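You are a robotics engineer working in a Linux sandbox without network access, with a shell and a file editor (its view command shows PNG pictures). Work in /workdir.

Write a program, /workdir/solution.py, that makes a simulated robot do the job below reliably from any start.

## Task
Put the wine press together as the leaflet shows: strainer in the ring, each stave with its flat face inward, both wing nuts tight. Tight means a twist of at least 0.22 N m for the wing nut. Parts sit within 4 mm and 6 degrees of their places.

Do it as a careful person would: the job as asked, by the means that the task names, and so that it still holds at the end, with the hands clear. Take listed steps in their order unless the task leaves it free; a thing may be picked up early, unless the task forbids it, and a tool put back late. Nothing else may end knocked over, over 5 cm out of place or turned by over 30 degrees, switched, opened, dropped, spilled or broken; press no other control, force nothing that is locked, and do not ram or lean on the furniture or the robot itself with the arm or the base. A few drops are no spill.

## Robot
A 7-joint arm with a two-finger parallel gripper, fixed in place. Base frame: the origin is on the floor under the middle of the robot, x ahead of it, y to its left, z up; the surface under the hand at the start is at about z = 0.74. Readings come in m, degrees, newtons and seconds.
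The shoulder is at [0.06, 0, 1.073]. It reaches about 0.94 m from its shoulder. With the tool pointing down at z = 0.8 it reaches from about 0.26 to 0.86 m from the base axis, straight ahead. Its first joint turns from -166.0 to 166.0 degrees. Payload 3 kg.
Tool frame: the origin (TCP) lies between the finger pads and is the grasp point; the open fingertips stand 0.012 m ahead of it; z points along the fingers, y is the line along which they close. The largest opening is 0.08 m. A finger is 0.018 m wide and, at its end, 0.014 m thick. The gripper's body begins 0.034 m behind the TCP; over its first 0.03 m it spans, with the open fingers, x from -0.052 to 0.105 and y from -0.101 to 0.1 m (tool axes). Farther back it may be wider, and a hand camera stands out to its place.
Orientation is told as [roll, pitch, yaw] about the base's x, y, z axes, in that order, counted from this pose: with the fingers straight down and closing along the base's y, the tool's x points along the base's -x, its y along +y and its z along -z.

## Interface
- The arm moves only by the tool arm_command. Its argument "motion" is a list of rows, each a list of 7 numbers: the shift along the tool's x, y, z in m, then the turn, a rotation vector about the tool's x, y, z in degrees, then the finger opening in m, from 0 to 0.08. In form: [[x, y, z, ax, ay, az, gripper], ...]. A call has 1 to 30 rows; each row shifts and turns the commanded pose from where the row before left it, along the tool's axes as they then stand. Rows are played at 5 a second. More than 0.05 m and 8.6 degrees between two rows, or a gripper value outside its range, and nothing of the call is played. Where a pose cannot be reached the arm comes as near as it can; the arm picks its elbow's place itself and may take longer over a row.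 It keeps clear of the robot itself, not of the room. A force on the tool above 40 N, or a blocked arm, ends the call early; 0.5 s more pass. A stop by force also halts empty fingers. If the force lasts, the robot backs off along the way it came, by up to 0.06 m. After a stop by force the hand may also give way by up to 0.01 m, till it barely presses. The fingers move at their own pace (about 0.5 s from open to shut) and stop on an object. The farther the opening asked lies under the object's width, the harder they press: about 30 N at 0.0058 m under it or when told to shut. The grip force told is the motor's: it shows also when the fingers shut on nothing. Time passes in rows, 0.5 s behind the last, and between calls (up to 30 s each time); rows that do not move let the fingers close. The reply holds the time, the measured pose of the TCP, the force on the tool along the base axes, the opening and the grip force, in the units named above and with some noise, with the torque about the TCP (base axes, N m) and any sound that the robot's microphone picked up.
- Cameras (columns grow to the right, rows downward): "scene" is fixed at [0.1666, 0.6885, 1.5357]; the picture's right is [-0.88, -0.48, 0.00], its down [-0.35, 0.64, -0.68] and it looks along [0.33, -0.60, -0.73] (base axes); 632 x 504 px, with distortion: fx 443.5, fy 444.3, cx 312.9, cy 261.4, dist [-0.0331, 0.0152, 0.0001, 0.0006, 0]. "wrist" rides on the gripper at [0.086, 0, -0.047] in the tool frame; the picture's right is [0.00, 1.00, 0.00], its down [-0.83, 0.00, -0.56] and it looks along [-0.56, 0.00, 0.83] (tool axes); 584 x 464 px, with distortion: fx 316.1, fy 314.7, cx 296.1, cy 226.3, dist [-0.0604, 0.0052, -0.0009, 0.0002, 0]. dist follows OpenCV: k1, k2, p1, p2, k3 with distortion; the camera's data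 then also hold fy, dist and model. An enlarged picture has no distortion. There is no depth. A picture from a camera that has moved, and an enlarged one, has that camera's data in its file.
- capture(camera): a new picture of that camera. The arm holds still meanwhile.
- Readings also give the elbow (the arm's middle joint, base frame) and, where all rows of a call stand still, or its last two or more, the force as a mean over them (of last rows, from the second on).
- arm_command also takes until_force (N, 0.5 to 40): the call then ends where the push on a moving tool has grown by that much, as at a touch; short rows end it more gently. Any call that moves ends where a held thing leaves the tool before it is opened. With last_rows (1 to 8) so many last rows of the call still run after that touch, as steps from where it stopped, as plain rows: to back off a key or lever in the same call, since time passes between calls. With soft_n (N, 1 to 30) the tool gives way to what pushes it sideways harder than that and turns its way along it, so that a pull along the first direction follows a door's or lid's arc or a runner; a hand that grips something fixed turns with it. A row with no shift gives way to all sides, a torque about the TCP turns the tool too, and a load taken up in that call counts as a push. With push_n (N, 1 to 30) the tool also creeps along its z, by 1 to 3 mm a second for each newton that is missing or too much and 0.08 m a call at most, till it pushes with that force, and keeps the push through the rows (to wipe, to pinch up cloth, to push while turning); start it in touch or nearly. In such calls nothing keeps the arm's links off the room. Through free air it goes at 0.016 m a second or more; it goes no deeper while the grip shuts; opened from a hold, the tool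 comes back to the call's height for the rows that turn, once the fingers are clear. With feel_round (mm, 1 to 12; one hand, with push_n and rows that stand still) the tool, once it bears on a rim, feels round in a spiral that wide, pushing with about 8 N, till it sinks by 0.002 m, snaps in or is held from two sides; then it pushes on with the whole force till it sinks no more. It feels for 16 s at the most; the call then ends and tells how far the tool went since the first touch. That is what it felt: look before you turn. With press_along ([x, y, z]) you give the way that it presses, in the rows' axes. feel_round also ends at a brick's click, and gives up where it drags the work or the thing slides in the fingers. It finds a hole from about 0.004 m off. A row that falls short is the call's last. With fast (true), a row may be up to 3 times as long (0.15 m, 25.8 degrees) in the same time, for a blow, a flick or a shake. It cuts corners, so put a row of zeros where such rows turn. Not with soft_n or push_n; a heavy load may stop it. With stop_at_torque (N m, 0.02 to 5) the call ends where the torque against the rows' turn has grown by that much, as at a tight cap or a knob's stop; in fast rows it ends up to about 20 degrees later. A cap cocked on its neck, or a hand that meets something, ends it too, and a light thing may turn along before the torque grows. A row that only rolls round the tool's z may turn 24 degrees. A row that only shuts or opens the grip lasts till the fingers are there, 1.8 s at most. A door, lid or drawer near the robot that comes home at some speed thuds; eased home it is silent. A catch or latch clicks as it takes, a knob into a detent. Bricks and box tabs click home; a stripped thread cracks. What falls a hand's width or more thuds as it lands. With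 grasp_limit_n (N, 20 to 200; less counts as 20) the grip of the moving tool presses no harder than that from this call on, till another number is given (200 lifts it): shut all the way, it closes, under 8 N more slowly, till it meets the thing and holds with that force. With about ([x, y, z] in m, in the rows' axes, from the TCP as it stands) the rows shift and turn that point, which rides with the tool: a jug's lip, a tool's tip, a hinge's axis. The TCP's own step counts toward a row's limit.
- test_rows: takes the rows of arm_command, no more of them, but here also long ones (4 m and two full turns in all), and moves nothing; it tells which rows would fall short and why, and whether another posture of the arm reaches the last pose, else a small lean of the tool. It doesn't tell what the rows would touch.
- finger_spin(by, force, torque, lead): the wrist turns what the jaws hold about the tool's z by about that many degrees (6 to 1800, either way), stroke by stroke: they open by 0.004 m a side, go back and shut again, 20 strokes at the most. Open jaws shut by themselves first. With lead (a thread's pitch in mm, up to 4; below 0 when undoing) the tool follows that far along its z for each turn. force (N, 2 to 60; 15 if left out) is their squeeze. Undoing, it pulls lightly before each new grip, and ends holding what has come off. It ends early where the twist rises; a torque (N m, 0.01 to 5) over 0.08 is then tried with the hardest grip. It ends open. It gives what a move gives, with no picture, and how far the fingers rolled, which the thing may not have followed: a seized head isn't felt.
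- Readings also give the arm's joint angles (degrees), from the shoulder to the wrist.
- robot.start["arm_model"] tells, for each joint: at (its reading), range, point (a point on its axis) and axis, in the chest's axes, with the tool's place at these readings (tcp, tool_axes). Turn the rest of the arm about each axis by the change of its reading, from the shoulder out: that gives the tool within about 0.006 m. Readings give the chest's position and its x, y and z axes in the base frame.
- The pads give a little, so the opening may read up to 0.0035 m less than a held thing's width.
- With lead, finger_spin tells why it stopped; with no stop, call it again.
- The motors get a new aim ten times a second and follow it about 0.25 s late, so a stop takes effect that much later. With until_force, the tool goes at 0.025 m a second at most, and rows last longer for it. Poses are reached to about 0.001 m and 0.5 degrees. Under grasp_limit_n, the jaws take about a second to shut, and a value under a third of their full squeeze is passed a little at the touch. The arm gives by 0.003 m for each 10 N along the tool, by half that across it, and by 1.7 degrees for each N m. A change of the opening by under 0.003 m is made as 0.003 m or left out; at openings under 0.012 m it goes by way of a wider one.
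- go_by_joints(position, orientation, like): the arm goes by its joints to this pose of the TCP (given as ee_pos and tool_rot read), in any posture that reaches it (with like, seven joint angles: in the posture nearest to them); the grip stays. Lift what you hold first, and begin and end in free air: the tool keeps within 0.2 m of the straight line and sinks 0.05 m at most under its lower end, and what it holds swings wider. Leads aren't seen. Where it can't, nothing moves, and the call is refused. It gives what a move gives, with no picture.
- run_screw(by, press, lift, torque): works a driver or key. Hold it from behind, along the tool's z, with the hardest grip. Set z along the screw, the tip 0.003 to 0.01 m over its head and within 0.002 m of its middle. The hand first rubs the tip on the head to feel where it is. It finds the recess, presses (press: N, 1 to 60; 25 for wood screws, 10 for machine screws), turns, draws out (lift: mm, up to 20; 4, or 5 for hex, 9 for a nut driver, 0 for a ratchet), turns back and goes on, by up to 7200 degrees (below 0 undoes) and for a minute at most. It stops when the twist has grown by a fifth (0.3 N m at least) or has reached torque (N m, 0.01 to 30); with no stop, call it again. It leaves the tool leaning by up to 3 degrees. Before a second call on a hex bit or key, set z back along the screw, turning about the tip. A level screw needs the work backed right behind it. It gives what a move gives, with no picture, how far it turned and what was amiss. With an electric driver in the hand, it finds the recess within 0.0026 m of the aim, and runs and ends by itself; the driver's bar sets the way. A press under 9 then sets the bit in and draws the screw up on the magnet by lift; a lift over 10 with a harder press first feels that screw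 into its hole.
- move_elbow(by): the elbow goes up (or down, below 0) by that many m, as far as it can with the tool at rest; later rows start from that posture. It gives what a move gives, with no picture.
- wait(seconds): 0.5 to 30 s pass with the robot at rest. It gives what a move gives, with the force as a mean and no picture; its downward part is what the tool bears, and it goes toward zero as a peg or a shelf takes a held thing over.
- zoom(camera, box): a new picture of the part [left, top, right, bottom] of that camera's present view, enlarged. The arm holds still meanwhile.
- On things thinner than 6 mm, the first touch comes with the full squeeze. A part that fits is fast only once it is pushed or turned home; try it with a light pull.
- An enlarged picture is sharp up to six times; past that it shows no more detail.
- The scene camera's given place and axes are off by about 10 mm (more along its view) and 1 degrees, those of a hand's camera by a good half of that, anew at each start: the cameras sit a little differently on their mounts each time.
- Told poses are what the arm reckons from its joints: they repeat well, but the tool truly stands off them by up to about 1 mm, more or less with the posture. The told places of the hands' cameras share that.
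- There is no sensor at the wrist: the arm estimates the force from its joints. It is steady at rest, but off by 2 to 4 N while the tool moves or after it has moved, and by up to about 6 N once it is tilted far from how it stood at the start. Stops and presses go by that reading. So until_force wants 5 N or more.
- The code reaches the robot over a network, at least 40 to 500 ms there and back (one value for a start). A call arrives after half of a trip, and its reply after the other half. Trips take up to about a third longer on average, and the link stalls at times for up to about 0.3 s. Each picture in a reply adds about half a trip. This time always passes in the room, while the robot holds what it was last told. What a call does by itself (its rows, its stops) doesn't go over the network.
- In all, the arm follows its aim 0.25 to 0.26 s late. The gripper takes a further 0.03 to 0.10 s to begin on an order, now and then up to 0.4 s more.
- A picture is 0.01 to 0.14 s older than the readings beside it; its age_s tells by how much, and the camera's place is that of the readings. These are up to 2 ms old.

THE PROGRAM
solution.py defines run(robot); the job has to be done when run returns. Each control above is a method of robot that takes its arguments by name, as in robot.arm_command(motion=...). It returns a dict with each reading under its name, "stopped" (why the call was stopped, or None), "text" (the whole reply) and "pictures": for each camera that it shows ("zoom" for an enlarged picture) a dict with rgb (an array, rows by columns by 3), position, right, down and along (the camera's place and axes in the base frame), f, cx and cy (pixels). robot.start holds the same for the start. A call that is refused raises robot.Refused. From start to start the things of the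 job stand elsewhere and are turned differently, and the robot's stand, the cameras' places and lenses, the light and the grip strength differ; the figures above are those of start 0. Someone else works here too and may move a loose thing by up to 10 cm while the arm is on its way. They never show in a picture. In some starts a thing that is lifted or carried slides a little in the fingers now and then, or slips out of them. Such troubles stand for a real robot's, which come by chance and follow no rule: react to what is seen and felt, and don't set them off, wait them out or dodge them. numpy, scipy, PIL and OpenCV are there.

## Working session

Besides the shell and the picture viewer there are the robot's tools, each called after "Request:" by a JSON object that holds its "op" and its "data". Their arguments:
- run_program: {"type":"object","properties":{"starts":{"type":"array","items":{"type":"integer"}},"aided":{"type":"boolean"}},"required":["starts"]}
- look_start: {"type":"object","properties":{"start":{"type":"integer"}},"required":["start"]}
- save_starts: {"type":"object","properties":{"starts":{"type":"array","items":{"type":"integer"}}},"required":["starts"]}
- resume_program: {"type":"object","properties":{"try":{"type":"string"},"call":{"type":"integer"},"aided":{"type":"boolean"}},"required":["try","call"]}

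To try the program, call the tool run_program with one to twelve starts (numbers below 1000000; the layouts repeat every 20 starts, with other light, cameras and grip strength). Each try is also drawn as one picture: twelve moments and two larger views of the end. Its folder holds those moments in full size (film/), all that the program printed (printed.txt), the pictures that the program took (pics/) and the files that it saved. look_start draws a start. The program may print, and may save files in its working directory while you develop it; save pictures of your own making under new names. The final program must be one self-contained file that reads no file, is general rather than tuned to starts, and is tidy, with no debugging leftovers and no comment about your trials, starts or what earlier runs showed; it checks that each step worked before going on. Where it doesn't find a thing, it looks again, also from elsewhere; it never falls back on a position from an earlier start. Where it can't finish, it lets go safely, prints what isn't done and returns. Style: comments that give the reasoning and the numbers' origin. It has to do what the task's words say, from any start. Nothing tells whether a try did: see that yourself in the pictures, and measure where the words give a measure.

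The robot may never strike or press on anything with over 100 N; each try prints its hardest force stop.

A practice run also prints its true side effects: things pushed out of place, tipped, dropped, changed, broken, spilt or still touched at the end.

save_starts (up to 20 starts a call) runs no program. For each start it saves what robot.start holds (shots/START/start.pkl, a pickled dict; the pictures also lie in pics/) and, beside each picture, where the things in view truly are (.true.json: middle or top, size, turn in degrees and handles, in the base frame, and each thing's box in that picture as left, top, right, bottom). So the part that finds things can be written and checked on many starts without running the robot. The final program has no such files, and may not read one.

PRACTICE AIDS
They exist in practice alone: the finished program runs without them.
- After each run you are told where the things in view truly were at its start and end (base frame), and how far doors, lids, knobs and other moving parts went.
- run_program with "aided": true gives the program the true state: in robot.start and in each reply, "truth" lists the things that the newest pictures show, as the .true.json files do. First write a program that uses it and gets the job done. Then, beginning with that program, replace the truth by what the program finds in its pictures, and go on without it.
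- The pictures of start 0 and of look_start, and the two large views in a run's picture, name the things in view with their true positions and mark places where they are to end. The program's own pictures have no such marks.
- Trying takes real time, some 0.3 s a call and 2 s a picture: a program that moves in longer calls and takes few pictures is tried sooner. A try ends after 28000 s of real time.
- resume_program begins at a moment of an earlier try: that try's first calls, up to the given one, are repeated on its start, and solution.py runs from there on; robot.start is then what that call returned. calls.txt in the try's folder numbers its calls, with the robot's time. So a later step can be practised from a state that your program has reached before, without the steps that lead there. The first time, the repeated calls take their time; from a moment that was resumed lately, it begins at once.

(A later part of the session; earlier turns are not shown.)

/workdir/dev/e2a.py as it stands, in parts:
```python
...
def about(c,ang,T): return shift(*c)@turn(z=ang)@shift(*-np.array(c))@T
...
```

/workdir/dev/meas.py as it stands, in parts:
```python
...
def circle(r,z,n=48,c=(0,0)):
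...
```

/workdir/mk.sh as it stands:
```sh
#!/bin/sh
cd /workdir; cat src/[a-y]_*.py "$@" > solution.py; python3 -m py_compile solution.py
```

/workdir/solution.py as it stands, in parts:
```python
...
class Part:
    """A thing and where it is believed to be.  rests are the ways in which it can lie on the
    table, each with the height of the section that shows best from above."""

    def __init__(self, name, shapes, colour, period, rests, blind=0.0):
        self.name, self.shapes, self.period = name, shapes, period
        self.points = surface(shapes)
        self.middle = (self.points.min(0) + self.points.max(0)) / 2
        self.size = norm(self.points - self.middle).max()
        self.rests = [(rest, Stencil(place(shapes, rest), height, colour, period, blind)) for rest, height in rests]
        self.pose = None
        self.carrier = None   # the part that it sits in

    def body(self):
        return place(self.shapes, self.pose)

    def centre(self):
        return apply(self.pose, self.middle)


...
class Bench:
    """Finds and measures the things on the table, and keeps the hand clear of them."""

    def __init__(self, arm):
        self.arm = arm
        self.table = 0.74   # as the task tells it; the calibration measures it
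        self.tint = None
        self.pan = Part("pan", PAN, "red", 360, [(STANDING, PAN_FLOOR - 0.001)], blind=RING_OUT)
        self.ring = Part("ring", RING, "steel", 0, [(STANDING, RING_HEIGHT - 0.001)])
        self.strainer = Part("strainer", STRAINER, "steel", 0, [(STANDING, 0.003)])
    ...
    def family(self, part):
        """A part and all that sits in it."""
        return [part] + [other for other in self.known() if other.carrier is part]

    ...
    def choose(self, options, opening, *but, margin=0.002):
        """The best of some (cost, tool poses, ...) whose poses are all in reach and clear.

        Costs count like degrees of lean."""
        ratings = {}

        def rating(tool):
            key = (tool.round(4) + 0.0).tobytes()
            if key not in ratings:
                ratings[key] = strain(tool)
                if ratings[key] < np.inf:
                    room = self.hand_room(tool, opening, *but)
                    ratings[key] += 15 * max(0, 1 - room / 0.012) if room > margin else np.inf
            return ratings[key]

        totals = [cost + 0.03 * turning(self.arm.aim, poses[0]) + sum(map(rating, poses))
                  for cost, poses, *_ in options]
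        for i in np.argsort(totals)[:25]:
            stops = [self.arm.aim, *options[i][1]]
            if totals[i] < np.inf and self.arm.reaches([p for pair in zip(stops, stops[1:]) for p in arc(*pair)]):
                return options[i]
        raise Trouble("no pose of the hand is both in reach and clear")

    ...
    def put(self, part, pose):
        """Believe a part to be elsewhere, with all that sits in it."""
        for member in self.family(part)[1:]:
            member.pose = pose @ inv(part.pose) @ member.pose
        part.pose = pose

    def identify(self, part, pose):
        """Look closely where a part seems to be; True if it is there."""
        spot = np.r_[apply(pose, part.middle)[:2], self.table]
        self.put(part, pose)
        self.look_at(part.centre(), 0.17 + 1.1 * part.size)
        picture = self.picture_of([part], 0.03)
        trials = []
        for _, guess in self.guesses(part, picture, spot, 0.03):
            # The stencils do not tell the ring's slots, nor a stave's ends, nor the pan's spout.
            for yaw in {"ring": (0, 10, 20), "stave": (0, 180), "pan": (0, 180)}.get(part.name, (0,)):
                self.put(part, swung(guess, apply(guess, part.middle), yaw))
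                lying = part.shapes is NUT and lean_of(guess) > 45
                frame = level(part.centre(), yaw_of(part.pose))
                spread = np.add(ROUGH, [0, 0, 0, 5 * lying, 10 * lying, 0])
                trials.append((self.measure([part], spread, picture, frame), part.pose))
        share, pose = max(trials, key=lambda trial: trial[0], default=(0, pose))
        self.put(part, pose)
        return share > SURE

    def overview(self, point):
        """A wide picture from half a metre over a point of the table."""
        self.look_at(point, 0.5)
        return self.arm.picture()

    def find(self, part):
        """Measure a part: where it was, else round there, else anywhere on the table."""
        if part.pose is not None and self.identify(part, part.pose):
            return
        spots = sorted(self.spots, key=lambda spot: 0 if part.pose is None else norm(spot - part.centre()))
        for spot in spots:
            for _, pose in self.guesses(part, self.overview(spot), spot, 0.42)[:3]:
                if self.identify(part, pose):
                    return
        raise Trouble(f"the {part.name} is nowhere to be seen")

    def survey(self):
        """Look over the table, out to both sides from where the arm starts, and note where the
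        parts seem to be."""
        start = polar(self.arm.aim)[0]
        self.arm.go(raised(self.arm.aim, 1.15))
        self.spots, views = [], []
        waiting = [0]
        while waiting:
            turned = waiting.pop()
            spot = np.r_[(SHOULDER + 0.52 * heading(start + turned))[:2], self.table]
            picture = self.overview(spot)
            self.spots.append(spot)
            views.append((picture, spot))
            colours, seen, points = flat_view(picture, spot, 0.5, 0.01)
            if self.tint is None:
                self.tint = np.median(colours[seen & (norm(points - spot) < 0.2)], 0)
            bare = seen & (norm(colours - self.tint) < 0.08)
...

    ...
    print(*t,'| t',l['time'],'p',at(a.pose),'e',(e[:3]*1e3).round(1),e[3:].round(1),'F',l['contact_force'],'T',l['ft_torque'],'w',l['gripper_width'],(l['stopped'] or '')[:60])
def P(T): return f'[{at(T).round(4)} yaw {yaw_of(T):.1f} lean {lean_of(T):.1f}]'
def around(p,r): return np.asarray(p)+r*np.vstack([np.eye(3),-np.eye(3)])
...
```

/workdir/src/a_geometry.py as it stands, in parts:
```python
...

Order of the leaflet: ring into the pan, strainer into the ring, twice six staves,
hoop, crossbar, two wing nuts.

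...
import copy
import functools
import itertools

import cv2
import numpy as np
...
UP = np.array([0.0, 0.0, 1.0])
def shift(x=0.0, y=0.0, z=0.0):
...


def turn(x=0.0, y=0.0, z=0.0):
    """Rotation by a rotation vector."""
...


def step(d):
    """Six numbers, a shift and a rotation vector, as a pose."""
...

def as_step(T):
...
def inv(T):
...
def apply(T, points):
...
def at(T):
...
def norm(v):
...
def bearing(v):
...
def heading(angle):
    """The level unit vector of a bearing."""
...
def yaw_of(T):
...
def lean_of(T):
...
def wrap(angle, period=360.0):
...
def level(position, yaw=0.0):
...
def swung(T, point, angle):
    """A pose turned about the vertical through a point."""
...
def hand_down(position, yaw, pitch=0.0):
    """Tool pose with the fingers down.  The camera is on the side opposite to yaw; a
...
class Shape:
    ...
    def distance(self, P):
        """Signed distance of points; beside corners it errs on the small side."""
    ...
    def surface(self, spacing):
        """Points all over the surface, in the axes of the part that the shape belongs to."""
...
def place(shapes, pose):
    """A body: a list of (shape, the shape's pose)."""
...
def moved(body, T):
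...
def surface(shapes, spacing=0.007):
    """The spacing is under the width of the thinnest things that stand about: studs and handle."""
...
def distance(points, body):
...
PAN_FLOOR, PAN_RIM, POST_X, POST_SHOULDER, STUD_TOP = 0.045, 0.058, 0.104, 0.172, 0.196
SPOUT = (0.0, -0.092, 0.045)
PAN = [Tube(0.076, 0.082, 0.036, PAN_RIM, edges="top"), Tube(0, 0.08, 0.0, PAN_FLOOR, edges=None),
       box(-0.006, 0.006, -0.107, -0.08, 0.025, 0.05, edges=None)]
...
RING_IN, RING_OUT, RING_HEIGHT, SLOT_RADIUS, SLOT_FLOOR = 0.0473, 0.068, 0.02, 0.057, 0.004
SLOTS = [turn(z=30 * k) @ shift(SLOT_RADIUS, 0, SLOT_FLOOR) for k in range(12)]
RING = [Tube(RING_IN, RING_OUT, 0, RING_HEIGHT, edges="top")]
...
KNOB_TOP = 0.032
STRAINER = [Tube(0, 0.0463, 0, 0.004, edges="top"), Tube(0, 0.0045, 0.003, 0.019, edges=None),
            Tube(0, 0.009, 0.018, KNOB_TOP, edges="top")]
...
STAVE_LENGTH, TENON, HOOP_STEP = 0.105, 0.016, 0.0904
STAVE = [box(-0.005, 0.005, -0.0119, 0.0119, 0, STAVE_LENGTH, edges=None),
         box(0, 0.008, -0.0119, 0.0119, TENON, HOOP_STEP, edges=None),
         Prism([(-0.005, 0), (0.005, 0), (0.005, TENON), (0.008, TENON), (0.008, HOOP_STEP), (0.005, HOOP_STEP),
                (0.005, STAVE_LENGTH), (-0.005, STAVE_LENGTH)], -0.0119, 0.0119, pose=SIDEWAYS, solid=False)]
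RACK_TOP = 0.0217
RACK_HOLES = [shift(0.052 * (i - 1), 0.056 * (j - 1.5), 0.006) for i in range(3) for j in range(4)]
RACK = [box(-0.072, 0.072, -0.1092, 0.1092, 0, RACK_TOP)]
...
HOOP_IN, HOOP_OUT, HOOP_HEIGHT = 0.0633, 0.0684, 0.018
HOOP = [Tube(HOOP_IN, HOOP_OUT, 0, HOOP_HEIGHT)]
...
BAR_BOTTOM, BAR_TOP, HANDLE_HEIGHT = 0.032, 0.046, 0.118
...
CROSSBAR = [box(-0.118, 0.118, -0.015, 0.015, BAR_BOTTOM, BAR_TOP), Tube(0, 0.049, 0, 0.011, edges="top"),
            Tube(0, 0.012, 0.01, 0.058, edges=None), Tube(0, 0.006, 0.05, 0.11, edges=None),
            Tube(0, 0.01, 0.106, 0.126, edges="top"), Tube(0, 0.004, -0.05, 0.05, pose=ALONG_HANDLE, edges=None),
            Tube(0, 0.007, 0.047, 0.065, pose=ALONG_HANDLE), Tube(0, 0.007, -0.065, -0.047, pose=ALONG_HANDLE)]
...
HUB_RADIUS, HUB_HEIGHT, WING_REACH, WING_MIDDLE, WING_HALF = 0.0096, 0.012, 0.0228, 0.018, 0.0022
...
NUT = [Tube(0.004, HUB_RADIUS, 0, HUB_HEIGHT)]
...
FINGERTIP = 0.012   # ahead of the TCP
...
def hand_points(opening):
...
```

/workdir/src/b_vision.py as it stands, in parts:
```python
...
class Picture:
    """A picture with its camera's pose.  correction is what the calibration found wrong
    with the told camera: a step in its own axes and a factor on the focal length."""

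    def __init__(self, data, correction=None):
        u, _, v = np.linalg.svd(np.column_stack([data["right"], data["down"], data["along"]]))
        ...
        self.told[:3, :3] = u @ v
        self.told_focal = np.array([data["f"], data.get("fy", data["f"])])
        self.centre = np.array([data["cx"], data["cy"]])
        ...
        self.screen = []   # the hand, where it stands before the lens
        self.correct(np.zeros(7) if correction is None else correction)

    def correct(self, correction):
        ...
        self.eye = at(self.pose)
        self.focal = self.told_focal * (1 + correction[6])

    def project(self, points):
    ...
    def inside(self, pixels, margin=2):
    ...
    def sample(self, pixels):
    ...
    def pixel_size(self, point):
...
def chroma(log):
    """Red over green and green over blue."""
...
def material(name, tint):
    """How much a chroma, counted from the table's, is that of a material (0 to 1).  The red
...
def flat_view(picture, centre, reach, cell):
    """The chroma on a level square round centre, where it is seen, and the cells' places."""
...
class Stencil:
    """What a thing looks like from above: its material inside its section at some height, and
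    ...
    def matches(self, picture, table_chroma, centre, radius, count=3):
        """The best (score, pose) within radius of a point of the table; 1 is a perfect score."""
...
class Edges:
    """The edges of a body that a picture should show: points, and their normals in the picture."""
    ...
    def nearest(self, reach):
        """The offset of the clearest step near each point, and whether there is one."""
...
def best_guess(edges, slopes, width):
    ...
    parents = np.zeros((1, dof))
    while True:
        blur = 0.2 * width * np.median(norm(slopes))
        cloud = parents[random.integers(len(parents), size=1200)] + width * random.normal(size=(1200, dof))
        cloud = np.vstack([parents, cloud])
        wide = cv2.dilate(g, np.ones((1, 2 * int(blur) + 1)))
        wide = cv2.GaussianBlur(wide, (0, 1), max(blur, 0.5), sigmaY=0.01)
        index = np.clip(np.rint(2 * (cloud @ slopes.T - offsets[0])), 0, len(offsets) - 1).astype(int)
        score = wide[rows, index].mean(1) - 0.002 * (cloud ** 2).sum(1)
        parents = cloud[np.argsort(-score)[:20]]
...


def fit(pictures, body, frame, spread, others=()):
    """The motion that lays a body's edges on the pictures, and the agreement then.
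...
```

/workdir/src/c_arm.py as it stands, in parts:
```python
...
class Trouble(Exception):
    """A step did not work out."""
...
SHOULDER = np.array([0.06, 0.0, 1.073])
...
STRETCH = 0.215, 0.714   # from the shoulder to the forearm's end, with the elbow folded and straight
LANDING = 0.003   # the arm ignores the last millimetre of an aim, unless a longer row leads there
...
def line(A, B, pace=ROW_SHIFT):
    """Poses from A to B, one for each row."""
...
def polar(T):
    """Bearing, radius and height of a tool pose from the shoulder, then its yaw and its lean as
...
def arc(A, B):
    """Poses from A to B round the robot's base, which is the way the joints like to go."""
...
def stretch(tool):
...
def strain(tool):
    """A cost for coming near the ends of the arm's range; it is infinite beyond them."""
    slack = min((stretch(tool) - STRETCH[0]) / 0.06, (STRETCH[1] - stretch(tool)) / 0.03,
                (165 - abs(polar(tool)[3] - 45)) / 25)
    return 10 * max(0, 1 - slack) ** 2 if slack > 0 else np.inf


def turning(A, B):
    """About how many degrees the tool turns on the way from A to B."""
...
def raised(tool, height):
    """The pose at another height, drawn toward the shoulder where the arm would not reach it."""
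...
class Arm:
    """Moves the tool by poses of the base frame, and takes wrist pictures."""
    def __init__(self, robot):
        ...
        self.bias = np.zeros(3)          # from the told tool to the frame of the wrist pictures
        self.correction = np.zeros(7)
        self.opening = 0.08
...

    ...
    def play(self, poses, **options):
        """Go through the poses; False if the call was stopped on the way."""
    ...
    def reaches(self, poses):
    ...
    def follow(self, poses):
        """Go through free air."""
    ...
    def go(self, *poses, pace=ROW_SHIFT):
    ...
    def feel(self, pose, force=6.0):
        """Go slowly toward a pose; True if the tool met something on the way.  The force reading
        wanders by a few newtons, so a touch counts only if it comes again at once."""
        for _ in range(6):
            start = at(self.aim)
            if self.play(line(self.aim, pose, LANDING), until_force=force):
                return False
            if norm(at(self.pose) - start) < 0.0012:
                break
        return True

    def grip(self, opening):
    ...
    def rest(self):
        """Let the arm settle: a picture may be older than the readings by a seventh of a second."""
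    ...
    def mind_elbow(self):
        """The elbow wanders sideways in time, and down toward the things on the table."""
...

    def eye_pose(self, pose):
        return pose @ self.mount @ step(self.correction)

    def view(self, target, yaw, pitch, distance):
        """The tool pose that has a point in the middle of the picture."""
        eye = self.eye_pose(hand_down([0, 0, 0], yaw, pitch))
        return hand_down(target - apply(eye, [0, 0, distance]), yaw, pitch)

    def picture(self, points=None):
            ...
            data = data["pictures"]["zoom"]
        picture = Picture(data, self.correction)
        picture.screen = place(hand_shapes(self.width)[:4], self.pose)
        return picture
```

View /workdir/v/a.jpg

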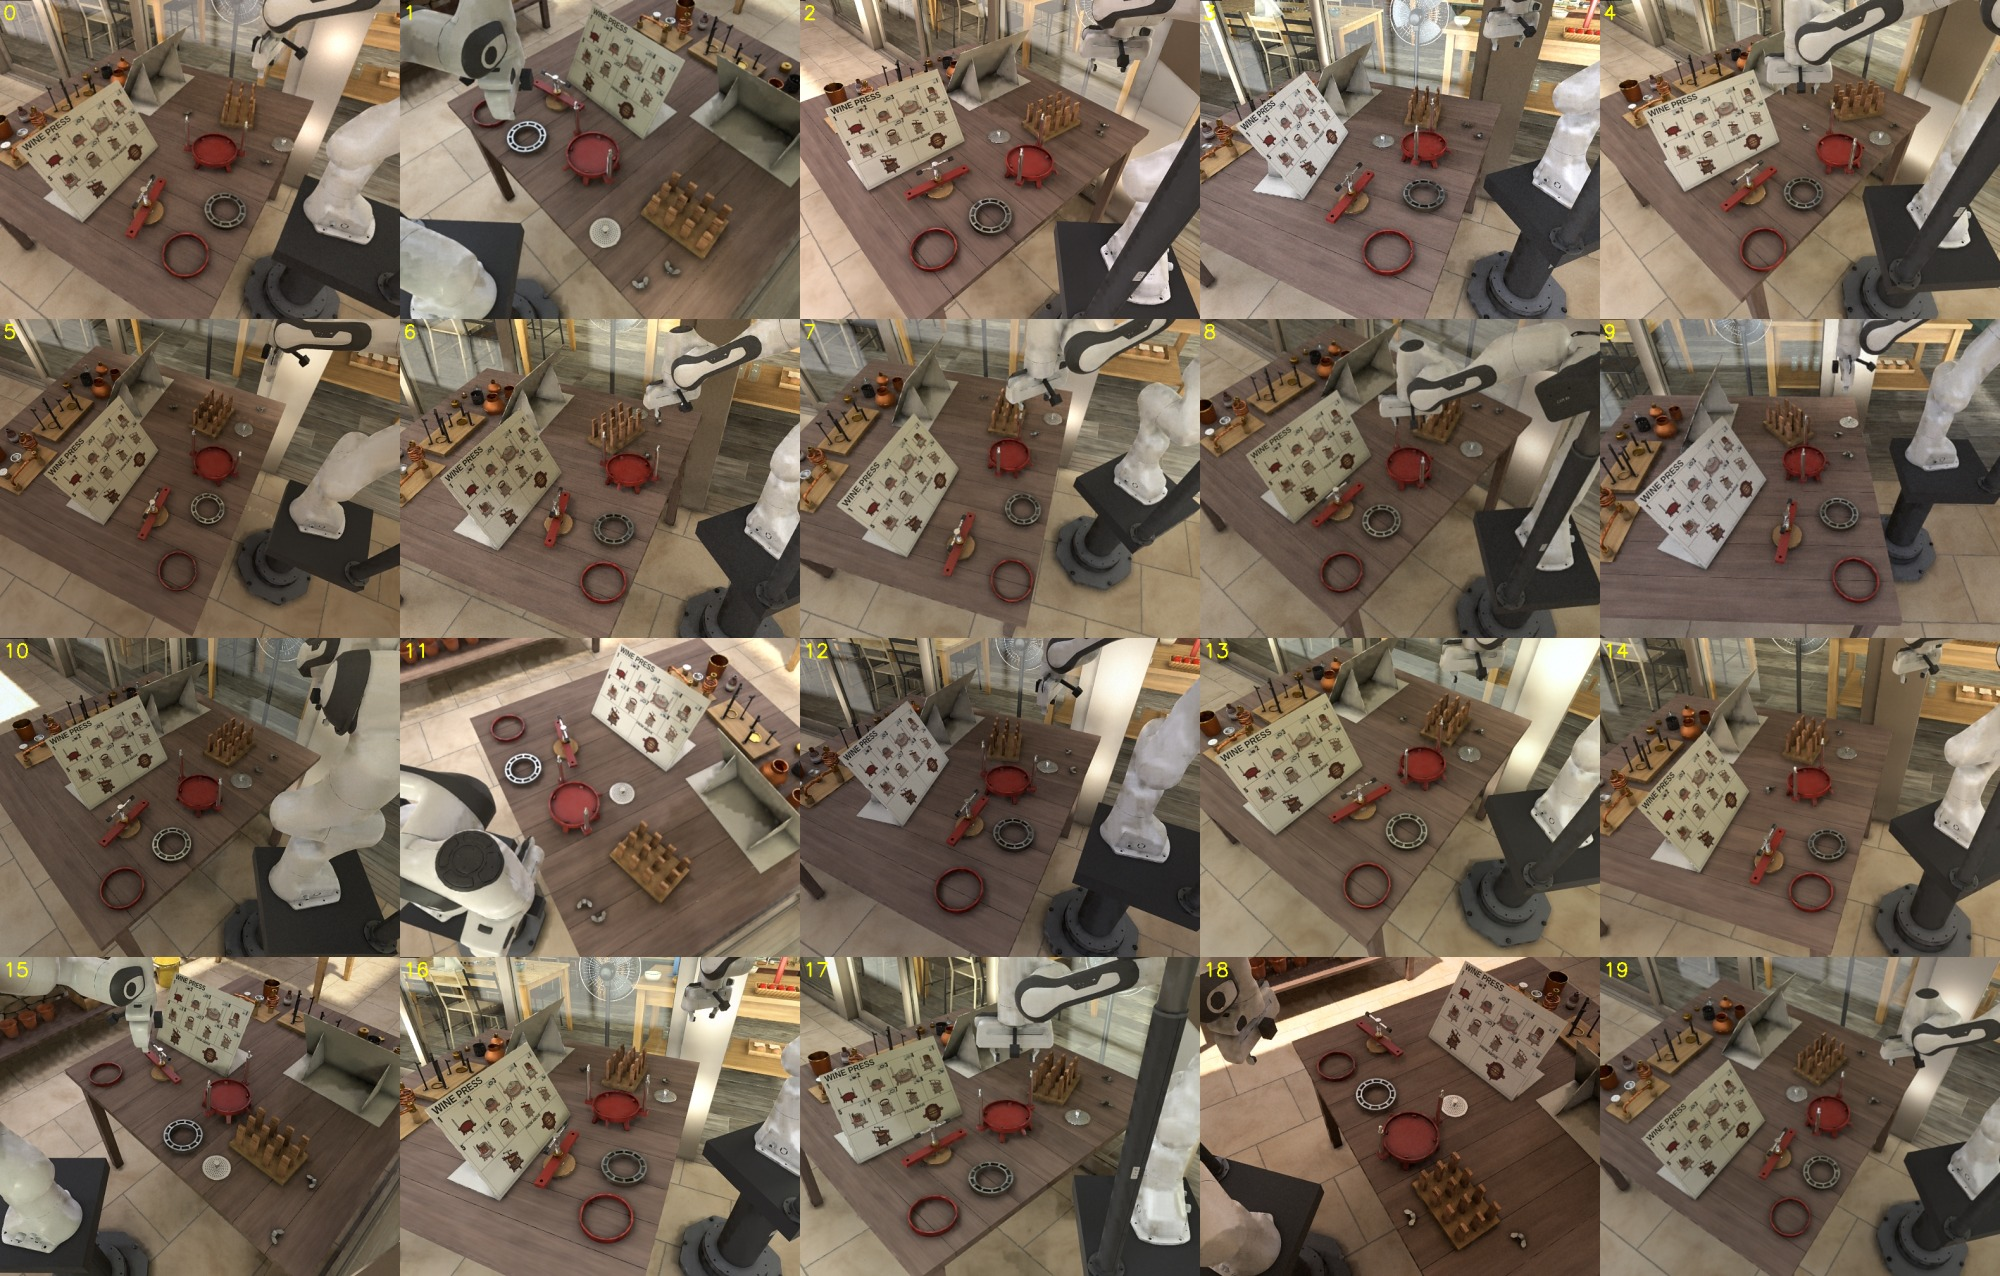

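```bash
cd /workdir && python3 - <<'EOF'
import re
p='src/a_geometry.py'; s=open(p).read()
s=s.replace("import functools\nimport itertools\n","import functools\nimport heapq\nimport itertools\n")
open(p,'w').write(s)

p='src/b_vision.py'; s=open(p).read()
s=s.replace('''correction is what the calibration found wrong
    with the told camera: a step in its own axes and a factor on the focal length."""

    def __init__(self, data, correction=None):''','''correction is what the calibration found wrong
    with the told pose, as a step in the camera's own axes."""

    def __init__(self, data, correction=(0,) * 6):''')
s=s.replace("self.told_focal = np.array","self.focal = np.array")
s=s.replace("self.correct(np.zeros(7) if correction is None else correction)","self.correct(correction)")
s=s.replace("        self.focal = self.told_focal * (1 + correction[6])\n","")
s+='''

def solve_camera(pictures, shapes, poses, height):
    """The camera's correction and the pose of a level thing, from pictures of it in which it seemed
    to have the given poses.  height is what is told of the table."""
    marks = []
    for picture, pose in zip(pictures, poses):
        edges = Edges(picture, place(shapes, pose))
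        offsets, found = edges.nearest(2)
        pixels = edges.pixels + offsets[:, None] * edges.normals
        marks.append((apply(inv(pose), edges.points[found]), pixels[found], edges.normals[found]))
    guess = level([*at(poses[0])[:2], height], yaw_of(poses[0]))
    # Likely sizes: the mount's error as the robot's data give it, the thing's pose, and what
    # the arm's own reckoning is off by in each view.
    scale = np.r_[[0.005] * 3, [0.7] * 3, 0.01, 0.01, 0.002, 0, 0, 5, [0.0004] * 3 * len(pictures)]

    def misses(x):
        values, out = x * scale, [x]
        for picture, (points, pixels, normals), wander in zip(pictures, marks, values[12:].reshape(-1, 3)):
            picture.correct(values[:6])
            there = picture.project(apply(guess @ step(values[6:12]), points) + wander)
            out.append(np.arctan(((there - pixels) * normals).sum(1)))
        return np.concatenate(out)

    best = least_squares(misses, np.zeros(len(scale))).x * scale
    return best[:6], guess @ step(best[6:12]), np.abs(best[12:]).max()
'''
open(p,'w').write(s)

p='src/c_arm.py'; s=open(p).read()
s=s.replace("self.correction = np.zeros(7)","self.correction = np.zeros(6)")
s=s.replace('''    """A cost for coming near the ends of the arm's range; it is infinite beyond them."""
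    slack = min((stretch(tool) - STRETCH[0]) / 0.06, (STRETCH[1] - stretch(tool)) / 0.03,
                (165 - abs(polar(tool)[3] - 45)) / 25)
    return 10 * max(0, 1 - slack) ** 2 if slack > 0 else np.inf''','''    """A cost for leaning and for coming near the ends of the arm's range; beyond them it is infinite."""
    length, (*_, yaw, lean_x, lean_y) = stretch(tool), polar(tool)
    slack = min((length - STRETCH[0]) / 0.06, (STRETCH[1] - length) / 0.03, (165 - abs(yaw - 45)) / 25)
    return 10 * max(0, 1 - slack) ** 2 + 0.1 * np.hypot(lean_x, lean_y) if slack > 0 else np.inf''')
s=s.replace('''        picture = Picture(data, self.correction)
''','''        picture = Picture(data, self.correction)
        picture.tool = self.pose
''')
s=s.replace('''    def eye_pose(self, pose):
        return pose @ self.mount @ step(self.correction)

    def view(self, target, yaw, pitch, distance):
        """The tool pose that has a point in the middle of the picture."""
        eye = self.eye_pose(hand_down([0, 0, 0], yaw, pitch))
        return hand_down(target - apply(eye, [0, 0, distance]), yaw, pitch)
''','''    def match_frames(self, pictures):
        """The told places of tool and camera differ by the mount, which turns with the tool, and
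        by a millimetre or so that does not.  Pictures at several turns tell the two apart."""
        turns = np.vstack([np.c_[np.eye(3), picture.tool[:3, :3]] for picture in pictures])
        gaps = np.concatenate([at(picture.told) - at(picture.tool) for picture in pictures])
        bias, self.mount[:3, 3] = np.split(np.linalg.lstsq(turns, gaps)[0], 2)
        self.bias = self.bias + bias
        self.pose, self.aim = shift(*bias) @ self.pose, shift(*bias) @ self.aim

    def view(self, target, yaw, pitch, height):
        """The tool pose at some height that has a point in the middle of the picture."""
        eye = hand_down([0, 0, height], yaw, pitch) @ self.mount
        seen = apply(eye, [0, 0, (target[2] - eye[2, 3]) / eye[2, 2]])
        return hand_down(target - seen + UP * height, yaw, pitch)
''')
s=s.replace('''        for _ in range(6):
            start = at(self.aim)
            if self.play(line(self.aim, pose, LANDING), until_force=force):
                return False
            if norm(at(self.pose) - start) < 0.0012:
                break
        return True
''','''        while True:
            start = at(self.aim)
            way = line(self.aim, pose, LANDING if norm(at(pose) - start) < 0.03 else 0.005)
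            if self.play(way, until_force=force):
                return False
            if norm(at(pose) - start) - norm(at(pose) - at(self.pose)) < 0.0012:
                return True
''')
open(p,'w').write(s)
EOF
cat > src/d_bench.py <<'EOF'


# ------------------------------------------------------------- what is on the table

class Part:
    """A thing and where it is believed to be.  rests are the ways in which it can lie on the
    table, each with the height of the section that shows best from above."""

    def __init__(self, name, shapes, colour, period, rests, blind=0.0):
        self.name, self.shapes, self.round = name, shapes, shapes in (HOOP, STRAINER)
        self.points = surface(shapes)
        self.middle = (self.points.min(0) + self.points.max(0)) / 2
        self.size = norm(self.points - self.middle).max()
        self.rests = [(rest, Stencil(place(shapes, rest), height, colour, period, blind)) for rest, height in rests]
        self.pose = None
        self.carrier = None   # the part that it sits in

    def body(self):
        return place(self.shapes, self.pose)

    def cloud(self):
        return apply(self.pose, self.points)

    def centre(self):
        return apply(self.pose, self.middle)

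    def root(self):
        return self.carrier.root() if self.carrier else self


def copies(part, count):
    return [copy.copy(part) for _ in range(count)]


def bodies(parts):
    return [item for part in parts for item in part.body()]


STANDING = np.eye(4)
# A nut lies on its hub with the wings in the air, or stands.
NUT_RESTS = [(shift(-0.012, 0, HUB_RADIUS) @ turn(y=90) @ turn(z=90), HUB_RADIUS), (STANDING, 0.0115)]
STAVE_RESTS = [(shift(z=z) @ turn(x=roll) @ turn(y=90) @ shift(z=-STAVE_LENGTH / 2), z)
               for roll, z in ((0, 0.008), (180, 0.005), (90, 0.0119), (-90, 0.0119))]

# How far a thing may be off when a fit begins: a shift and a turn in level axes.
ROUGH = [0.004, 0.004, 0.0007, 0, 0, 4]   # after a stencil's match
NEAR = [0.0015, 0.0015, 0.0007, 0, 0, 1.5]   # when it has been measured before
SURE = 0.45   # agreement; a true fit gives 0.6 to 1, and a model laid on bare table 0.1 to 0.25


class Bench:
    """Finds and measures the things on the table, and keeps the hand clear of them."""

    def __init__(self, arm):
        self.arm = arm
        self.table = 0.74   # as the task tells it; the calibration measures it
        self.tint = None    # the table's chroma
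        self.spots = []     # the points from which all of the table can be seen
        self.pan = Part("pan", PAN, "red", 180, [(STANDING, PAN_FLOOR - 0.001)], blind=RING_OUT)
        self.ring = Part("ring", RING, "steel", 0, [(STANDING, RING_HEIGHT - 0.001)])
        self.strainer = Part("strainer", STRAINER, "steel", 0, [(STANDING, 0.003)])
        self.rack = Part("rack", RACK, "wood", 180, [(STANDING, RACK_TOP - 0.001)])
        self.hoop = Part("hoop", HOOP, "red", 0, [(STANDING, HOOP_HEIGHT / 2)])
        self.crossbar = Part("crossbar", CROSSBAR, "red", 180, [(STANDING, BAR_TOP - 0.001)], blind=0.02)
        self.nuts = copies(Part("wing nut", NUT, "steel", 360, NUT_RESTS), 2)
        self.staves = copies(Part("stave", STAVE, "wood", 180, STAVE_RESTS), 12)
        self.loose = [self.pan, self.rack, self.crossbar, self.hoop, self.ring, self.strainer, *self.nuts]
        self.held, self.grasp = None, None   # the part in the fingers, and its pose in the tool

    def known(self, *but):
        if self.held:
            self.held.pose = self.arm.pose @ self.grasp
        return [part for part in self.loose + self.staves if part.pose is not None and part not in but]

    def family(self, part):
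        """A part and all that sits in it."""
        return [part] + [member for other in self.known() if other.carrier is part for member in self.family(other)]

    def put(self, part, pose):
        """Believe a part to be elsewhere, with all that sits in it."""
        for member in self.family(part)[1:]:
            member.pose = pose @ inv(part.pose) @ member.pose
        part.pose = pose

    # -- clearance

    def room(self, points, *but):
        """The least distance from points to the known things, up to 15 mm."""
        least = 0.015
        for part in self.known(self.held, *but):
            near = points[norm(points - part.centre()) < part.size + max(least, 0)]
            if len(near):
                least = min(least, distance(near, part.body()).min())
        return least

    def outline(self, tool):
        """Points all over the hand and its load."""
        points = hand_points(self.arm.opening if self.held is None else round(self.arm.width, 3))
        if self.held:
            points = np.vstack([points, apply(self.grasp, self.held.points)])
        return apply(tool, points)

    def ceiling(self):
        """Above this height nothing is in the way, wherever someone may have pushed it."""
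        return 0.015 + max([self.table + STUD_TOP] + [part.cloud()[:, 2].max() for part in self.known(self.held)])

    def travel(self, goal):
        """Up, round the base above everything, and down to a pose."""
        start = self.arm.aim
        hang = max(pose[2, 3] - self.outline(pose)[:, 2].min() for pose in [start, *arc(start, goal)])
        ends = [raised(pose, max(pose[2, 3], self.ceiling() + hang)) for pose in (start, goal)]
        way = arc(*ends)
        # A row of rest at a corner keeps the lagging arm from cutting it.
        if ends[0][2, 3] > start[2, 3] + 0.002:
            way = line(start, ends[0]) + ends[:1] + way
        if ends[1][2, 3] > goal[2, 3] + 0.002:
            way = way + ends[1:] + line(ends[1], goal)
        self.arm.follow(way)

    def crowding(self, tool, opening, but):
        """A cost for coming near things with the hand; it is infinite under 1.5 mm."""
        points = apply(tool, hand_points(opening))
        room = self.room(points, *but)
        if room < 0.0015 or points[:, 2].min() < self.table + 0.001:
            return np.inf
        # The leaflet and other things stand behind the parts, so out there the hand keeps inward.
        farthest = norm((points - SHOULDER)[:, :2]).max()
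        return 10 * (1 - room / 0.015) ** 2 + 60 * max(0, farthest - 0.72)

    def choose(self, options, *but):
        """The cheapest of some (cost, opening, tool poses, ...) that is all in reach and clear."""
        options, ratings = list(options), {}

        def rate(measure, tool, *more):
            key = (tool.round(4) + 0.0).tobytes(), more
            if key not in ratings:
                ratings[key] = measure(tool, *more)
            return ratings[key]

        # Clearance takes long to work out, so it is added only to the options that lead so far.
        queue = [(cost + sum(rate(strain, pose) for pose in poses)
                  + 0.03 * rate(lambda pose, _: turning(self.arm.aim, pose), poses[0], None), 0, i)
                 for i, (cost, _, poses, *_) in enumerate(options)]
        heapq.heapify(queue)
        asked = 0
        while queue and queue[0][0] < np.inf and asked < 30:
            total, done, i = heapq.heappop(queue)
            _, opening, poses, *_ = options[i]
            if done < len(poses):
                heapq.heappush(queue, (total + rate(self.crowding, poses[-1 - done], opening, but), done + 1, i))
            elif self.arm.reaches([p for pair in zip([self.arm.aim, *poses], poses) for p in arc(*pair)]):
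                return options[i]
            else:
                asked += 1
        raise Trouble("no pose of the hand is both in reach and clear")

    # -- looking

    def look_at(self, point, yaw=None, pitch=34, height=0.0):
        """Bring a point into the middle of the picture, from as low as is safe."""
        options = []
        for tilt in (pitch, pitch - 15, pitch - 30, pitch + 15):
            low = self.ceiling() - self.outline(hand_down([0, 0, 0], 0, tilt))[:, 2].min()
            for turned in range(-180, 180, 30):
                way = turned + (bearing(point - SHOULDER) if yaw is None else yaw)
                cost = 0.5 * abs(tilt - pitch) + (0 if yaw is None else 0.5 * abs(turned))
                options.append((cost, self.arm.opening, [self.arm.view(point, way, tilt, max(low, height))]))
        self.travel(self.choose(options)[2][0])
        self.arm.mind_elbow()
        self.arm.rest()

    def picture_of(self, part, margin=0.008):
        self.known()
        points = part.cloud()[::3]
        return self.arm.picture(np.vstack([points + margin * d for d in (*np.eye(3), *-np.eye(3))]))

    def fitted(self, part, pose, spread, picture, frame=None):
        """(agreement, pose) for a part near some pose."""
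        frame = level(apply(pose, part.middle), yaw_of(pose)) if frame is None else frame
        others = bodies(self.known(*self.family(part)))
        others += moved(bodies(self.family(part)[1:]), pose @ inv(part.pose)) if part.pose is not None else []
        motion, share = fit([picture], place(part.shapes, pose), frame, np.multiply(spread, [1] * 5 + [not part.round]),
                            others)
        return share, motion @ pose

    def measure(self, part, spread, picture=None, frame=None):
        """Fit a part to a picture; it is moved only if the picture bears it out."""
        picture = picture or self.picture_of(part, 0.005 + 2 * max(spread[:3]))
        share, pose = self.fitted(part, part.pose, spread, picture, frame)
        if share > SURE:
            self.put(part, pose)
        return share > SURE

    def guesses(self, part, picture, centre, radius):
        """(score, pose) for what looks like a part in a picture and lies clear of the other parts."""
        found = [(score, spot @ rest) for rest, stencil in part.rests
                 for score, spot in stencil.matches(picture, self.tint, centre, radius) if score > 0.25]
        twins = [other.centre() for other in self.known(part) if other.shapes is part.shapes]
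        larger = [other for other in self.known(*self.family(part)) if other.size > part.size and other is not self.held]
        return sorted([(score, pose) for score, pose in found
                       if all(norm(apply(pose, part.middle) - twin) > 0.012 for twin in twins)
                       and all(norm((apply(pose, part.middle) - other.centre())[:2]) > 0.4 * other.size
                               for other in larger)], key=lambda guess: -guess[0])

    def identify(self, part, pose, spread=ROUGH):
        """Look closely where a part seems to be; True if it is there."""
        self.put(part, pose)
        self.look_at(part.centre())
        picture = self.picture_of(part, 0.03)
        trials = [(0, pose)]
        for _, guess in self.guesses(part, picture, np.r_[part.centre()[:2], self.table], 0.03):
            if part is self.pan:
                guess = self.with_spout(guess, picture)
            elif part is self.rack:
                guess = min(guess, guess @ turn(z=180), key=lambda T: abs(wrap(yaw_of(T) - yaw_of(pose))))
            # The stencils do not tell the ring's slots, nor which end of a stave is which.
            for yaw in {"ring": (0, 10, 20), "stave": (0, 180)}.get(part.name, (0,)):
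                trials.append(self.fitted(part, swung(guess, apply(guess, part.middle), yaw),
                                          self.play_of(part, guess, spread), picture))
        share, pose = max(trials, key=lambda trial: trial[0])
        self.put(part, pose)
        return share > SURE

    @staticmethod
    def play_of(part, pose, spread):
        """A lying nut can rock on its hub and tip onto its wings."""
        return np.add(spread, [0, 0, 0.001, 10, 5, 2]) if part.shapes is NUT and lean_of(pose) > 45 else spread

    def with_spout(self, pose, picture):
        """Of the pan's two ways round, the one that has red paint where the spout belongs."""
        def paint(way):
            patch = apply(way, SPOUT + np.stack(np.meshgrid([-0.004, 0, 0.004], [-0.01, -0.005, 0], [0]), -1)[:, :, 0])
            return material("red", chroma(picture.sample(picture.project(patch))) - self.tint).mean()
        return max(pose, pose @ turn(z=180), key=paint)

    def overview(self, spot):
        """A wide picture from half a metre over a point of the table."""
        self.look_at(spot, height=self.table + 0.42)
        return self.arm.picture()

    def find(self, part, spread=ROUGH):
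        """Measure a part: where it was, else round there, else anywhere on the table."""
        before = part.pose
        if before is not None and self.identify(part, before, spread):
            return
        spots = self.spots
        if before is not None:
            near = np.r_[part.centre()[:2], self.table]
            spots = [near] + sorted(spots, key=lambda spot: norm(spot - near))
        for spot in spots:
            for _, pose in self.guesses(part, self.overview(spot), spot, 0.42)[:3]:
                if part is self.rack and before is not None and abs(wrap(yaw_of(pose) - yaw_of(before))) > 90:
                    pose = pose @ turn(z=180)   # the rack is alike both ways round, but its staves are not
                if norm(at(pose)[:2] - SHOULDER[:2]) < 0.9 and self.identify(part, pose, spread):
                    return
        if before is not None:
            self.put(part, before)
        raise Trouble(f"the {part.name} is nowhere to be seen")

    def review(self):
        """Check the tall things in view before the hand goes down among them.  False if one had been
        moved, and the arm has gone to look for it."""
        picture = self.arm.picture()
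        for part in (self.pan, self.rack, self.crossbar):
            if part in self.known(self.held) and part.carrier is None:
                in_view = picture.inside(picture.project(part.cloud()), 10).mean() > 0.8
                if in_view and self.fitted(part, part.pose, NEAR, picture)[0] < SURE:
                    before = part.pose
                    self.find(part)
                    if norm(part.cloud() - apply(before, part.points)).max() > 0.004:
                        return False
        return True

    # -- first steps

    def survey(self):
        """Look over the table, out to both sides from where the arm starts, and note where the
        parts seem to be."""
        start = polar(self.arm.aim)[0]
        views, waiting = [], [0]
        while waiting:
            turned = waiting.pop()
            spot = np.r_[(SHOULDER + 0.52 * heading(start + turned))[:2], self.table]
            picture = self.overview(spot)
            self.spots.append(spot)
            views.append((picture, spot))
            colours, seen, points = flat_view(picture, spot, 0.5, 0.01)
            if self.tint is None:
                self.tint = np.median(colours[seen & (norm(points - spot) < 0.2)], 0)
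            bare = seen & (norm(colours - self.tint) < 0.08)
            for side in (np.sign(turned),) if turned else (-1, 1):
                ahead = SHOULDER + 0.55 * heading(start + turned + 40 * side)
                if abs(start + turned + 40 * side) < 140 and bare[norm((points - ahead)[..., :2]) < 0.15].mean() > 0.4:
                    waiting.append(turned + 40 * side)
        for part in self.loose:
            found = [guess for picture, spot in views for guess in self.guesses(part, picture, spot, 0.42)[:1]]
            part.pose = max(found, key=lambda guess: guess[0], default=(0, None))[1]

    def calibrate(self):
        """The camera sits some millimetres off its told place.  The ring has sharp edges, and seen
        from all sides it has to be in one place, which tells that error and the table's height."""
        unknown = [0.004, 0.004, 0.004, 0.7, 0.7, 3]
        self.find(self.ring, unknown)
        pictures, poses = [], []
        for yaw, pitch in ((-80, -5), (0, 45), (20, -10), (95, 0), (180, 0)):
            self.look_at(self.ring.centre(), bearing(self.ring.centre() - SHOULDER) + yaw, pitch)
            picture = self.picture_of(self.ring, 0.015)
            share, pose = self.fitted(self.ring, self.ring.pose, unknown, picture)
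            if share > 0.7:
                pictures.append(picture)
                poses.append(pose)
        if len(pictures) < 4:
            raise Trouble("the ring was not to be seen from enough sides")
        correction, pose, wander = solve_camera(pictures, RING, poses, self.table)
        if wander > 0.001:
            raise Trouble("the ring did not stay where it was")
        self.arm.correction, self.ring.pose, self.table = correction, pose, pose[2, 3]
        self.arm.match_frames(pictures)
        for part in self.known(self.ring):
            part.pose = shift(z=self.table - part.cloud()[:, 2].min()) @ part.pose

    def count_staves(self):
        """Find the rack, and see from the side which way the staves in it face."""
        self.find(self.rack)
        for stave, hole in zip(self.staves, RACK_HOLES):
            stave.pose, stave.carrier = self.rack.pose @ hole, self.rack
        ways = [yaw_of(self.rack.pose) + side for side in (90, -90)]
        self.look_at(self.rack.centre() + UP * 0.06,
                     min(ways, key=lambda way: abs(wrap(way - bearing(self.rack.centre() - SHOULDER) - 20))), 10)
        picture = self.picture_of(self.rack, 0.06)
        leads = np.array([self.lead_of_other_face(stave, picture) for stave in self.staves])
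        for stave, lead in zip(self.staves, leads):
            if lead + leads.mean() > 0:   # where one is hard to make out, its fellows speak for it
                stave.pose = stave.pose @ turn(z=180)

    def lead_of_other_face(self, stave, picture):
        """How much better a stave fits a picture when it is turned about."""
        spread = [0.0007, 0.0007, 0.0005, 0.7, 0.7, 1]
        this, other = (self.fitted(stave, stave.pose @ turn(z=yaw), spread, picture)[0] for yaw in (0, 180))
        return other - this
EOF
cat > src/e_handler.py <<'EOF'


# ------------------------------------------------------------------- pick and place

class Seat:
    """Where a part is to go.

    poses are in the carrier's axes, or in the base frame if there is none, and any of them will do.
    entry is how far above its seat the part meets the rim that guides it.  drops are the heights at
    which it may be let go, and twist is how far it has to be turned clockwise before that."""

    def __init__(self, carrier, poses, entry=0.0, drops=(0.0,), twist=0, costs=None):
        self.carrier, self.poses, self.entry, self.drops, self.twist = carrier, poses, entry, drops, twist
        self.costs = costs or [0] * len(poses)

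    def placed(self, pose):
        return self.carrier.pose @ pose if self.carrier else pose

    def ways(self, grasp):
        """(cost, tool poses, seat pose, drop) for each way to set in a part that is held so."""
        for (pose, cost), drop in itertools.product(zip(self.poses, self.costs), self.drops):
            goal = self.placed(pose)
            tool = shift(z=drop) @ goal @ inv(grasp)
            turned = [swung(tool, at(goal), -angle) for angle in range(self.twist, 0, -25)]
            yield cost + 500 * drop, [shift(z=0.03) @ tool, tool, *turned[::-1]], pose, drop

    def miss(self, part):
        """The shift from the nearest seat pose to a part, and the angle between the two."""
        errors = [(part.centre() - apply(self.placed(pose), part.middle), as_step(inv(self.placed(pose)) @ part.pose))
                  for pose in self.poses]
        return min(((gap, norm(d[3:5] if part.round else d[3:])) for gap, d in errors),
                   key=lambda error: norm(error[0]) + 0.001 * error[1])


# A grip is (cost, opening, width of the part, tool pose in the part's axes).

def wall_grips(radius, width, top):
    """On a ring's wall, between two slots.  It takes 10 mm of wall to keep the far side from sagging."""
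    return [(abs(pitch), width + 0.014, width,
             turn(z=angle) @ hand_down([radius, 0, top + FINGERTIP - 0.01], yaw, pitch))
            for angle in range(15, 360, 30) for yaw in (90, -90) for pitch in (0, 12)]


def stave_grip(yaw, pitch, depth):
    """The fingertips' lowest corner is depth under the top, and the pads' middle on the stave's axis."""
    hand = hand_down([0, 0, 0], yaw, pitch)
    corner = FINGERTIP * np.cos(np.radians(pitch)) + 0.009 * abs(np.sin(np.radians(pitch)))
    return shift(*-0.006 * hand[:2, 2], STAVE_LENGTH - depth + corner) @ hand


RING_GRIPS = wall_grips((RING_IN + RING_OUT) / 2, RING_OUT - RING_IN, RING_HEIGHT)
HOOP_GRIPS = wall_grips((HOOP_IN + HOOP_OUT) / 2, HOOP_OUT - HOOP_IN, HOOP_HEIGHT)
STRAINER_GRIPS = [(0, 0.035, 0.018, hand_down([0, 0, KNOB_TOP - 0.005], yaw, pitch))
                  for yaw in range(0, 360, 30) for pitch in (0, -12, 12, 25)]
CROSSBAR_GRIPS = [(0, 0.04, 0.02, hand_down([0, 0, HANDLE_HEIGHT], yaw, pitch)) for yaw in (0, 180) for pitch in (0, -8, 8)]
# Across its thickness, above the step, a stave can be set in between its neighbours.  Across its
# width, the fingers have to stay above them.
STAVE_GRIPS = [(cost + 0.1 * abs(pitch), width + 0.008, width, stave_grip(yaw + half, pitch, depth))
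               for cost, width, yaw, depth in ((0, 0.01, 90, 0.013), (12, 0.0238, 0, 0.016), (20, 0.0238, 0, 0.009))
               for half in (0, 180) for pitch in range(-60, 61, 10)]

IN_HAND = [0.0015, 0.0007, 0.002, 1.5, 2.5, 1.5]   # how far a part may shift and turn in the fingers
# Where to try when a part lands on the rim of its seat.  The seats take a part from about 1.3 mm off.
SEARCH = [np.zeros(3)] * 2 + [radius * heading(angle) for radius in (0.0012, 0.0024) for angle in (0, 180, 60, 240, 120, 300)]


class Handler(Bench):
    """Takes parts, carries them, and sets them in by sight and by feel."""

    def descend(self, tool, force=6.0):
        """Go straight to a pose, briskly while there is room and then by feel; True at a touch."""
        def roomy(pose):
            points = self.outline(pose)
            return points[:, 2].min() > self.table + 0.012 and self.room(points) > 0.008

        free = list(itertools.takewhile(roomy, line(self.arm.aim, tool, 0.007)))[:-1]
        if len(free) > 2:
            self.arm.go(free[-1], pace=0.03)
        return self.arm.feel(tool, force)

    def backed(self, tool):
        """The pose from which the hand comes along its fingers to another: with all of it above the ceiling."""
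        low = apply(tool, hand_points(0.08))[:, 2].min()
        if tool[2, 2] > -0.9:   # a hand that leans far would sweep over the neighbours
            tool, low = tool @ shift(z=-0.1), low - 0.1 * tool[2, 2]
            return shift(z=max(0, self.ceiling() - low)) @ tool
        return tool @ shift(z=min(-0.05, (self.ceiling() - low) / tool[2, 2]))

    def sight(self, part):
        """Measure a part, and what it sits in, from where the hand is; False if it is not there."""
        if part.carrier is None:
            return self.measure(part, self.play_of(part, part.pose, np.multiply(NEAR, [2, 2, 1, 1, 1, 2])))
        if part.shapes is STAVE:   # it has a degree or two of play in its hole
            return self.measure(part, [0.0015, 0.0015, 0.0007, 1, 1, 1.5])
        picture = self.picture_of(part, 0.03)
        self.measure(part.carrier, NEAR, picture)
        return self.measure(part, NEAR, picture)

    def take(self, part, grips, seat):
        """Pick a part up, in a grip with which it can be set into a seat."""
        if part.pose is None:
            self.find(part)
        for _ in range(4):
            options = []
            for grip in grips:
                tool = part.pose @ grip[3]
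                if tool[2, 2] < -0.45:
                    poses = [tool @ shift(z=-0.06), tool]
                    options += [(grip[0] + cost, grip[1], poses + more, grip) for cost, more, *_ in seat.ways(inv(grip[3]))]
            _, self.arm.opening, (_, tool, *_), (_, _, width, hold) = self.choose(options, part)
            self.travel(raised(self.backed(tool), self.backed(tool)[2, 3]))
            self.arm.rest()
            here, before = self.arm.aim, part.pose
            if not self.review():
                continue
            if self.arm.aim is not here:
                self.travel(here)
                self.arm.rest()
            if not self.sight(part):
                self.find(part.root())
            elif norm(part.cloud() - apply(before, part.points)).max() < 0.006:
                break
        else:
            raise Trouble(f"the {part.name} is not where it seems to be")
        tool = part.pose @ hold
        self.descend(tool @ shift(z=-0.03))
        if self.descend(tool) and norm(at(self.arm.pose) - at(tool)) > 0.002:
            raise Trouble(f"the hand met something on its way to the {part.name}")
        self.arm.grip(0.0)
        # The pads give, so that the opening may read up to 3.5 mm under the width.
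        if not width - 0.0035 < self.arm.width < width + 0.0035:
            self.arm.grip(width + 0.008)
            raise Trouble(f"the fingers did not close on the {part.name}")
        self.held, self.grasp, self.hold_width = part, inv(self.arm.pose) @ part.pose, self.arm.width
        # The fingers centre the part between them.
        self.grasp = shift(y=-apply(self.grasp, at(hold))[1]) @ self.grasp
        part.carrier = None
        self.arm.go(raised(self.arm.aim, self.arm.aim[2, 3] + 0.024), pace=0.012)

    def check_hold(self):
        """See how the part hangs in the fingers now."""
        part = self.held
        if self.arm.width < 0.002:
            self.held = None
            self.put(part, level([*at(self.arm.pose)[:2], self.table]) @ part.rests[0][0])
            raise Trouble(f"the {part.name} has slipped out of the fingers")
        picture = self.picture_of(part, 0.012)
        share, pose = self.fitted(part, part.pose, IN_HAND, picture, self.arm.pose)
        if share < 0.65:
            share, pose = max((share, pose), self.fitted(part, part.pose, 3 * np.array(IN_HAND), picture, self.arm.pose),
                              key=lambda trial: trial[0])
        if share > SURE:
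            self.grasp = inv(self.arm.pose) @ pose

    def bring(self, seat):
        """Carry the held part over its seat and measure both; returns the seat pose and the drop."""
        for _ in range(4):
            _, _, (tool, *_), pose, drop = self.choose((cost, round(self.hold_width + 0.006, 3), *more)
                                                       for cost, *more in seat.ways(self.grasp))
            above = raised(tool, tool[2, 3] + max(0, self.ceiling() - self.outline(tool)[:, 2].min()))
            self.travel(above)
            self.arm.rest()
            self.check_hold()
            here = self.arm.aim
            if not self.review():
                continue
            if self.arm.aim is not here:
                self.travel(here)
                self.arm.rest()
            if seat.carrier is None or self.sight(seat.carrier):
                return pose, drop
            self.find(seat.carrier.root())
        raise Trouble(f"the {seat.carrier.name} is not where it seems to be")

    def set_in(self, seat, bite=0.003):
        """Lower the held part till it is in its seat by bite at least, trying round about if need be."""
        pose, drop = self.bring(seat)
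        part = self.held
        for offset in SEARCH:
            goal = seat.placed(pose)
            if part.round:
                goal = goal @ turn(z=yaw_of(inv(goal) @ self.arm.pose @ self.grasp))
            tool = shift(*offset) @ goal @ inv(self.grasp)
            self.arm.go(raised(tool, self.arm.aim[2, 3]))
            self.descend(shift(z=drop or -0.002) @ tool)
            height = self.arm.pose[2, 3] - tool[2, 3]
            if height < max(seat.entry - bite, 0.003 if seat.carrier is None else 0):
                return
            self.arm.go(shift(z=0.005) @ self.arm.aim)
            self.arm.rest()
            self.check_hold()
            if seat.carrier is None or not self.sight(seat.carrier) or height > seat.entry + 0.1:
                break
        raise Trouble(f"the {part.name} does not go in")

    def let_go(self):
        """Open the fingers just clear of the part and back away from it."""
        part = self.held
        self.known()
        self.held = None
        self.arm.grip(round(self.hold_width + 0.007, 3))
        self.arm.go(raised(self.arm.aim, self.arm.aim[2, 3] + 0.03), pace=0.015)
        return part

    def press(self, point, depth, force):
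        """Push down on a point with the shut fingertips, by depth at most."""
        tips = [hand_down(point, yaw, pitch) @ shift(z=-FINGERTIP) for yaw in range(0, 360, 15) for pitch in (0, 10, -10)]
        _, self.arm.opening, (above, _) = self.choose((0, 0.0, [shift(z=0.02) @ tip, shift(z=0.003) @ tip]) for tip in tips)
        self.travel(above)
        self.arm.feel(shift(z=-0.02 - depth) @ above, force)
        self.arm.go(above)
EOF
cat > src/g_job.py <<'EOF'


# -------------------------------------------------------------------------- the job

def turns(pose, period):
    return [pose @ turn(z=yaw) for yaw in range(0, 360, period)]


class Job(Handler):

    def __init__(self, arm):
        super().__init__(arm)
        ring, pan = self.ring, self.pan
        self.seats = {
            ring: Seat(pan, turns(shift(z=PAN_FLOOR), 30), 0.012, (0.0, 0.005)),
            self.strainer: Seat(ring, turns(STANDING, 30), RING_HEIGHT),
            self.hoop: Seat(ring, turns(shift(z=SLOT_FLOOR + HOOP_STEP), 30), STAVE_LENGTH - HOOP_STEP, (0.009,)),
            self.crossbar: Seat(pan, turns(shift(z=POST_SHOULDER - BAR_BOTTOM), 180), STUD_TOP - POST_SHOULDER)}
        self.slots = [Seat(ring, [slot], RING_HEIGHT - SLOT_FLOOR, (0.0, 0.004, 0.008, 0.0115)) for slot in SLOTS]

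    def inspect(self, part, seat):
        """Measure a part that was let go in its seat; returns its shift and angle from there."""
        let_go = part.pose
        seated = min(map(seat.placed, seat.poses), key=lambda pose: norm(as_step(inv(pose) @ let_go)[3:]))
        self.arm.go(raised(self.arm.aim, self.arm.aim[2, 3] + 0.02))
        self.arm.rest()
        picture = self.picture_of(part, 0.012)
        share, part.pose = max((self.fitted(part, pose, [0.001, 0.001, 0.002, 1.5, 1.5, 1.5], picture)
                                for pose in (seated, shift(z=0.006) @ seated)), key=lambda trial: trial[0])
        if share < SURE:
            raise Trouble(f"the {part.name} is not to be seen in its place")
        return seat.miss(part)

    def mount(self, part, grips, seat):
        if self.held is not part:
            self.take(part, grips, seat)
        self.set_in(seat)
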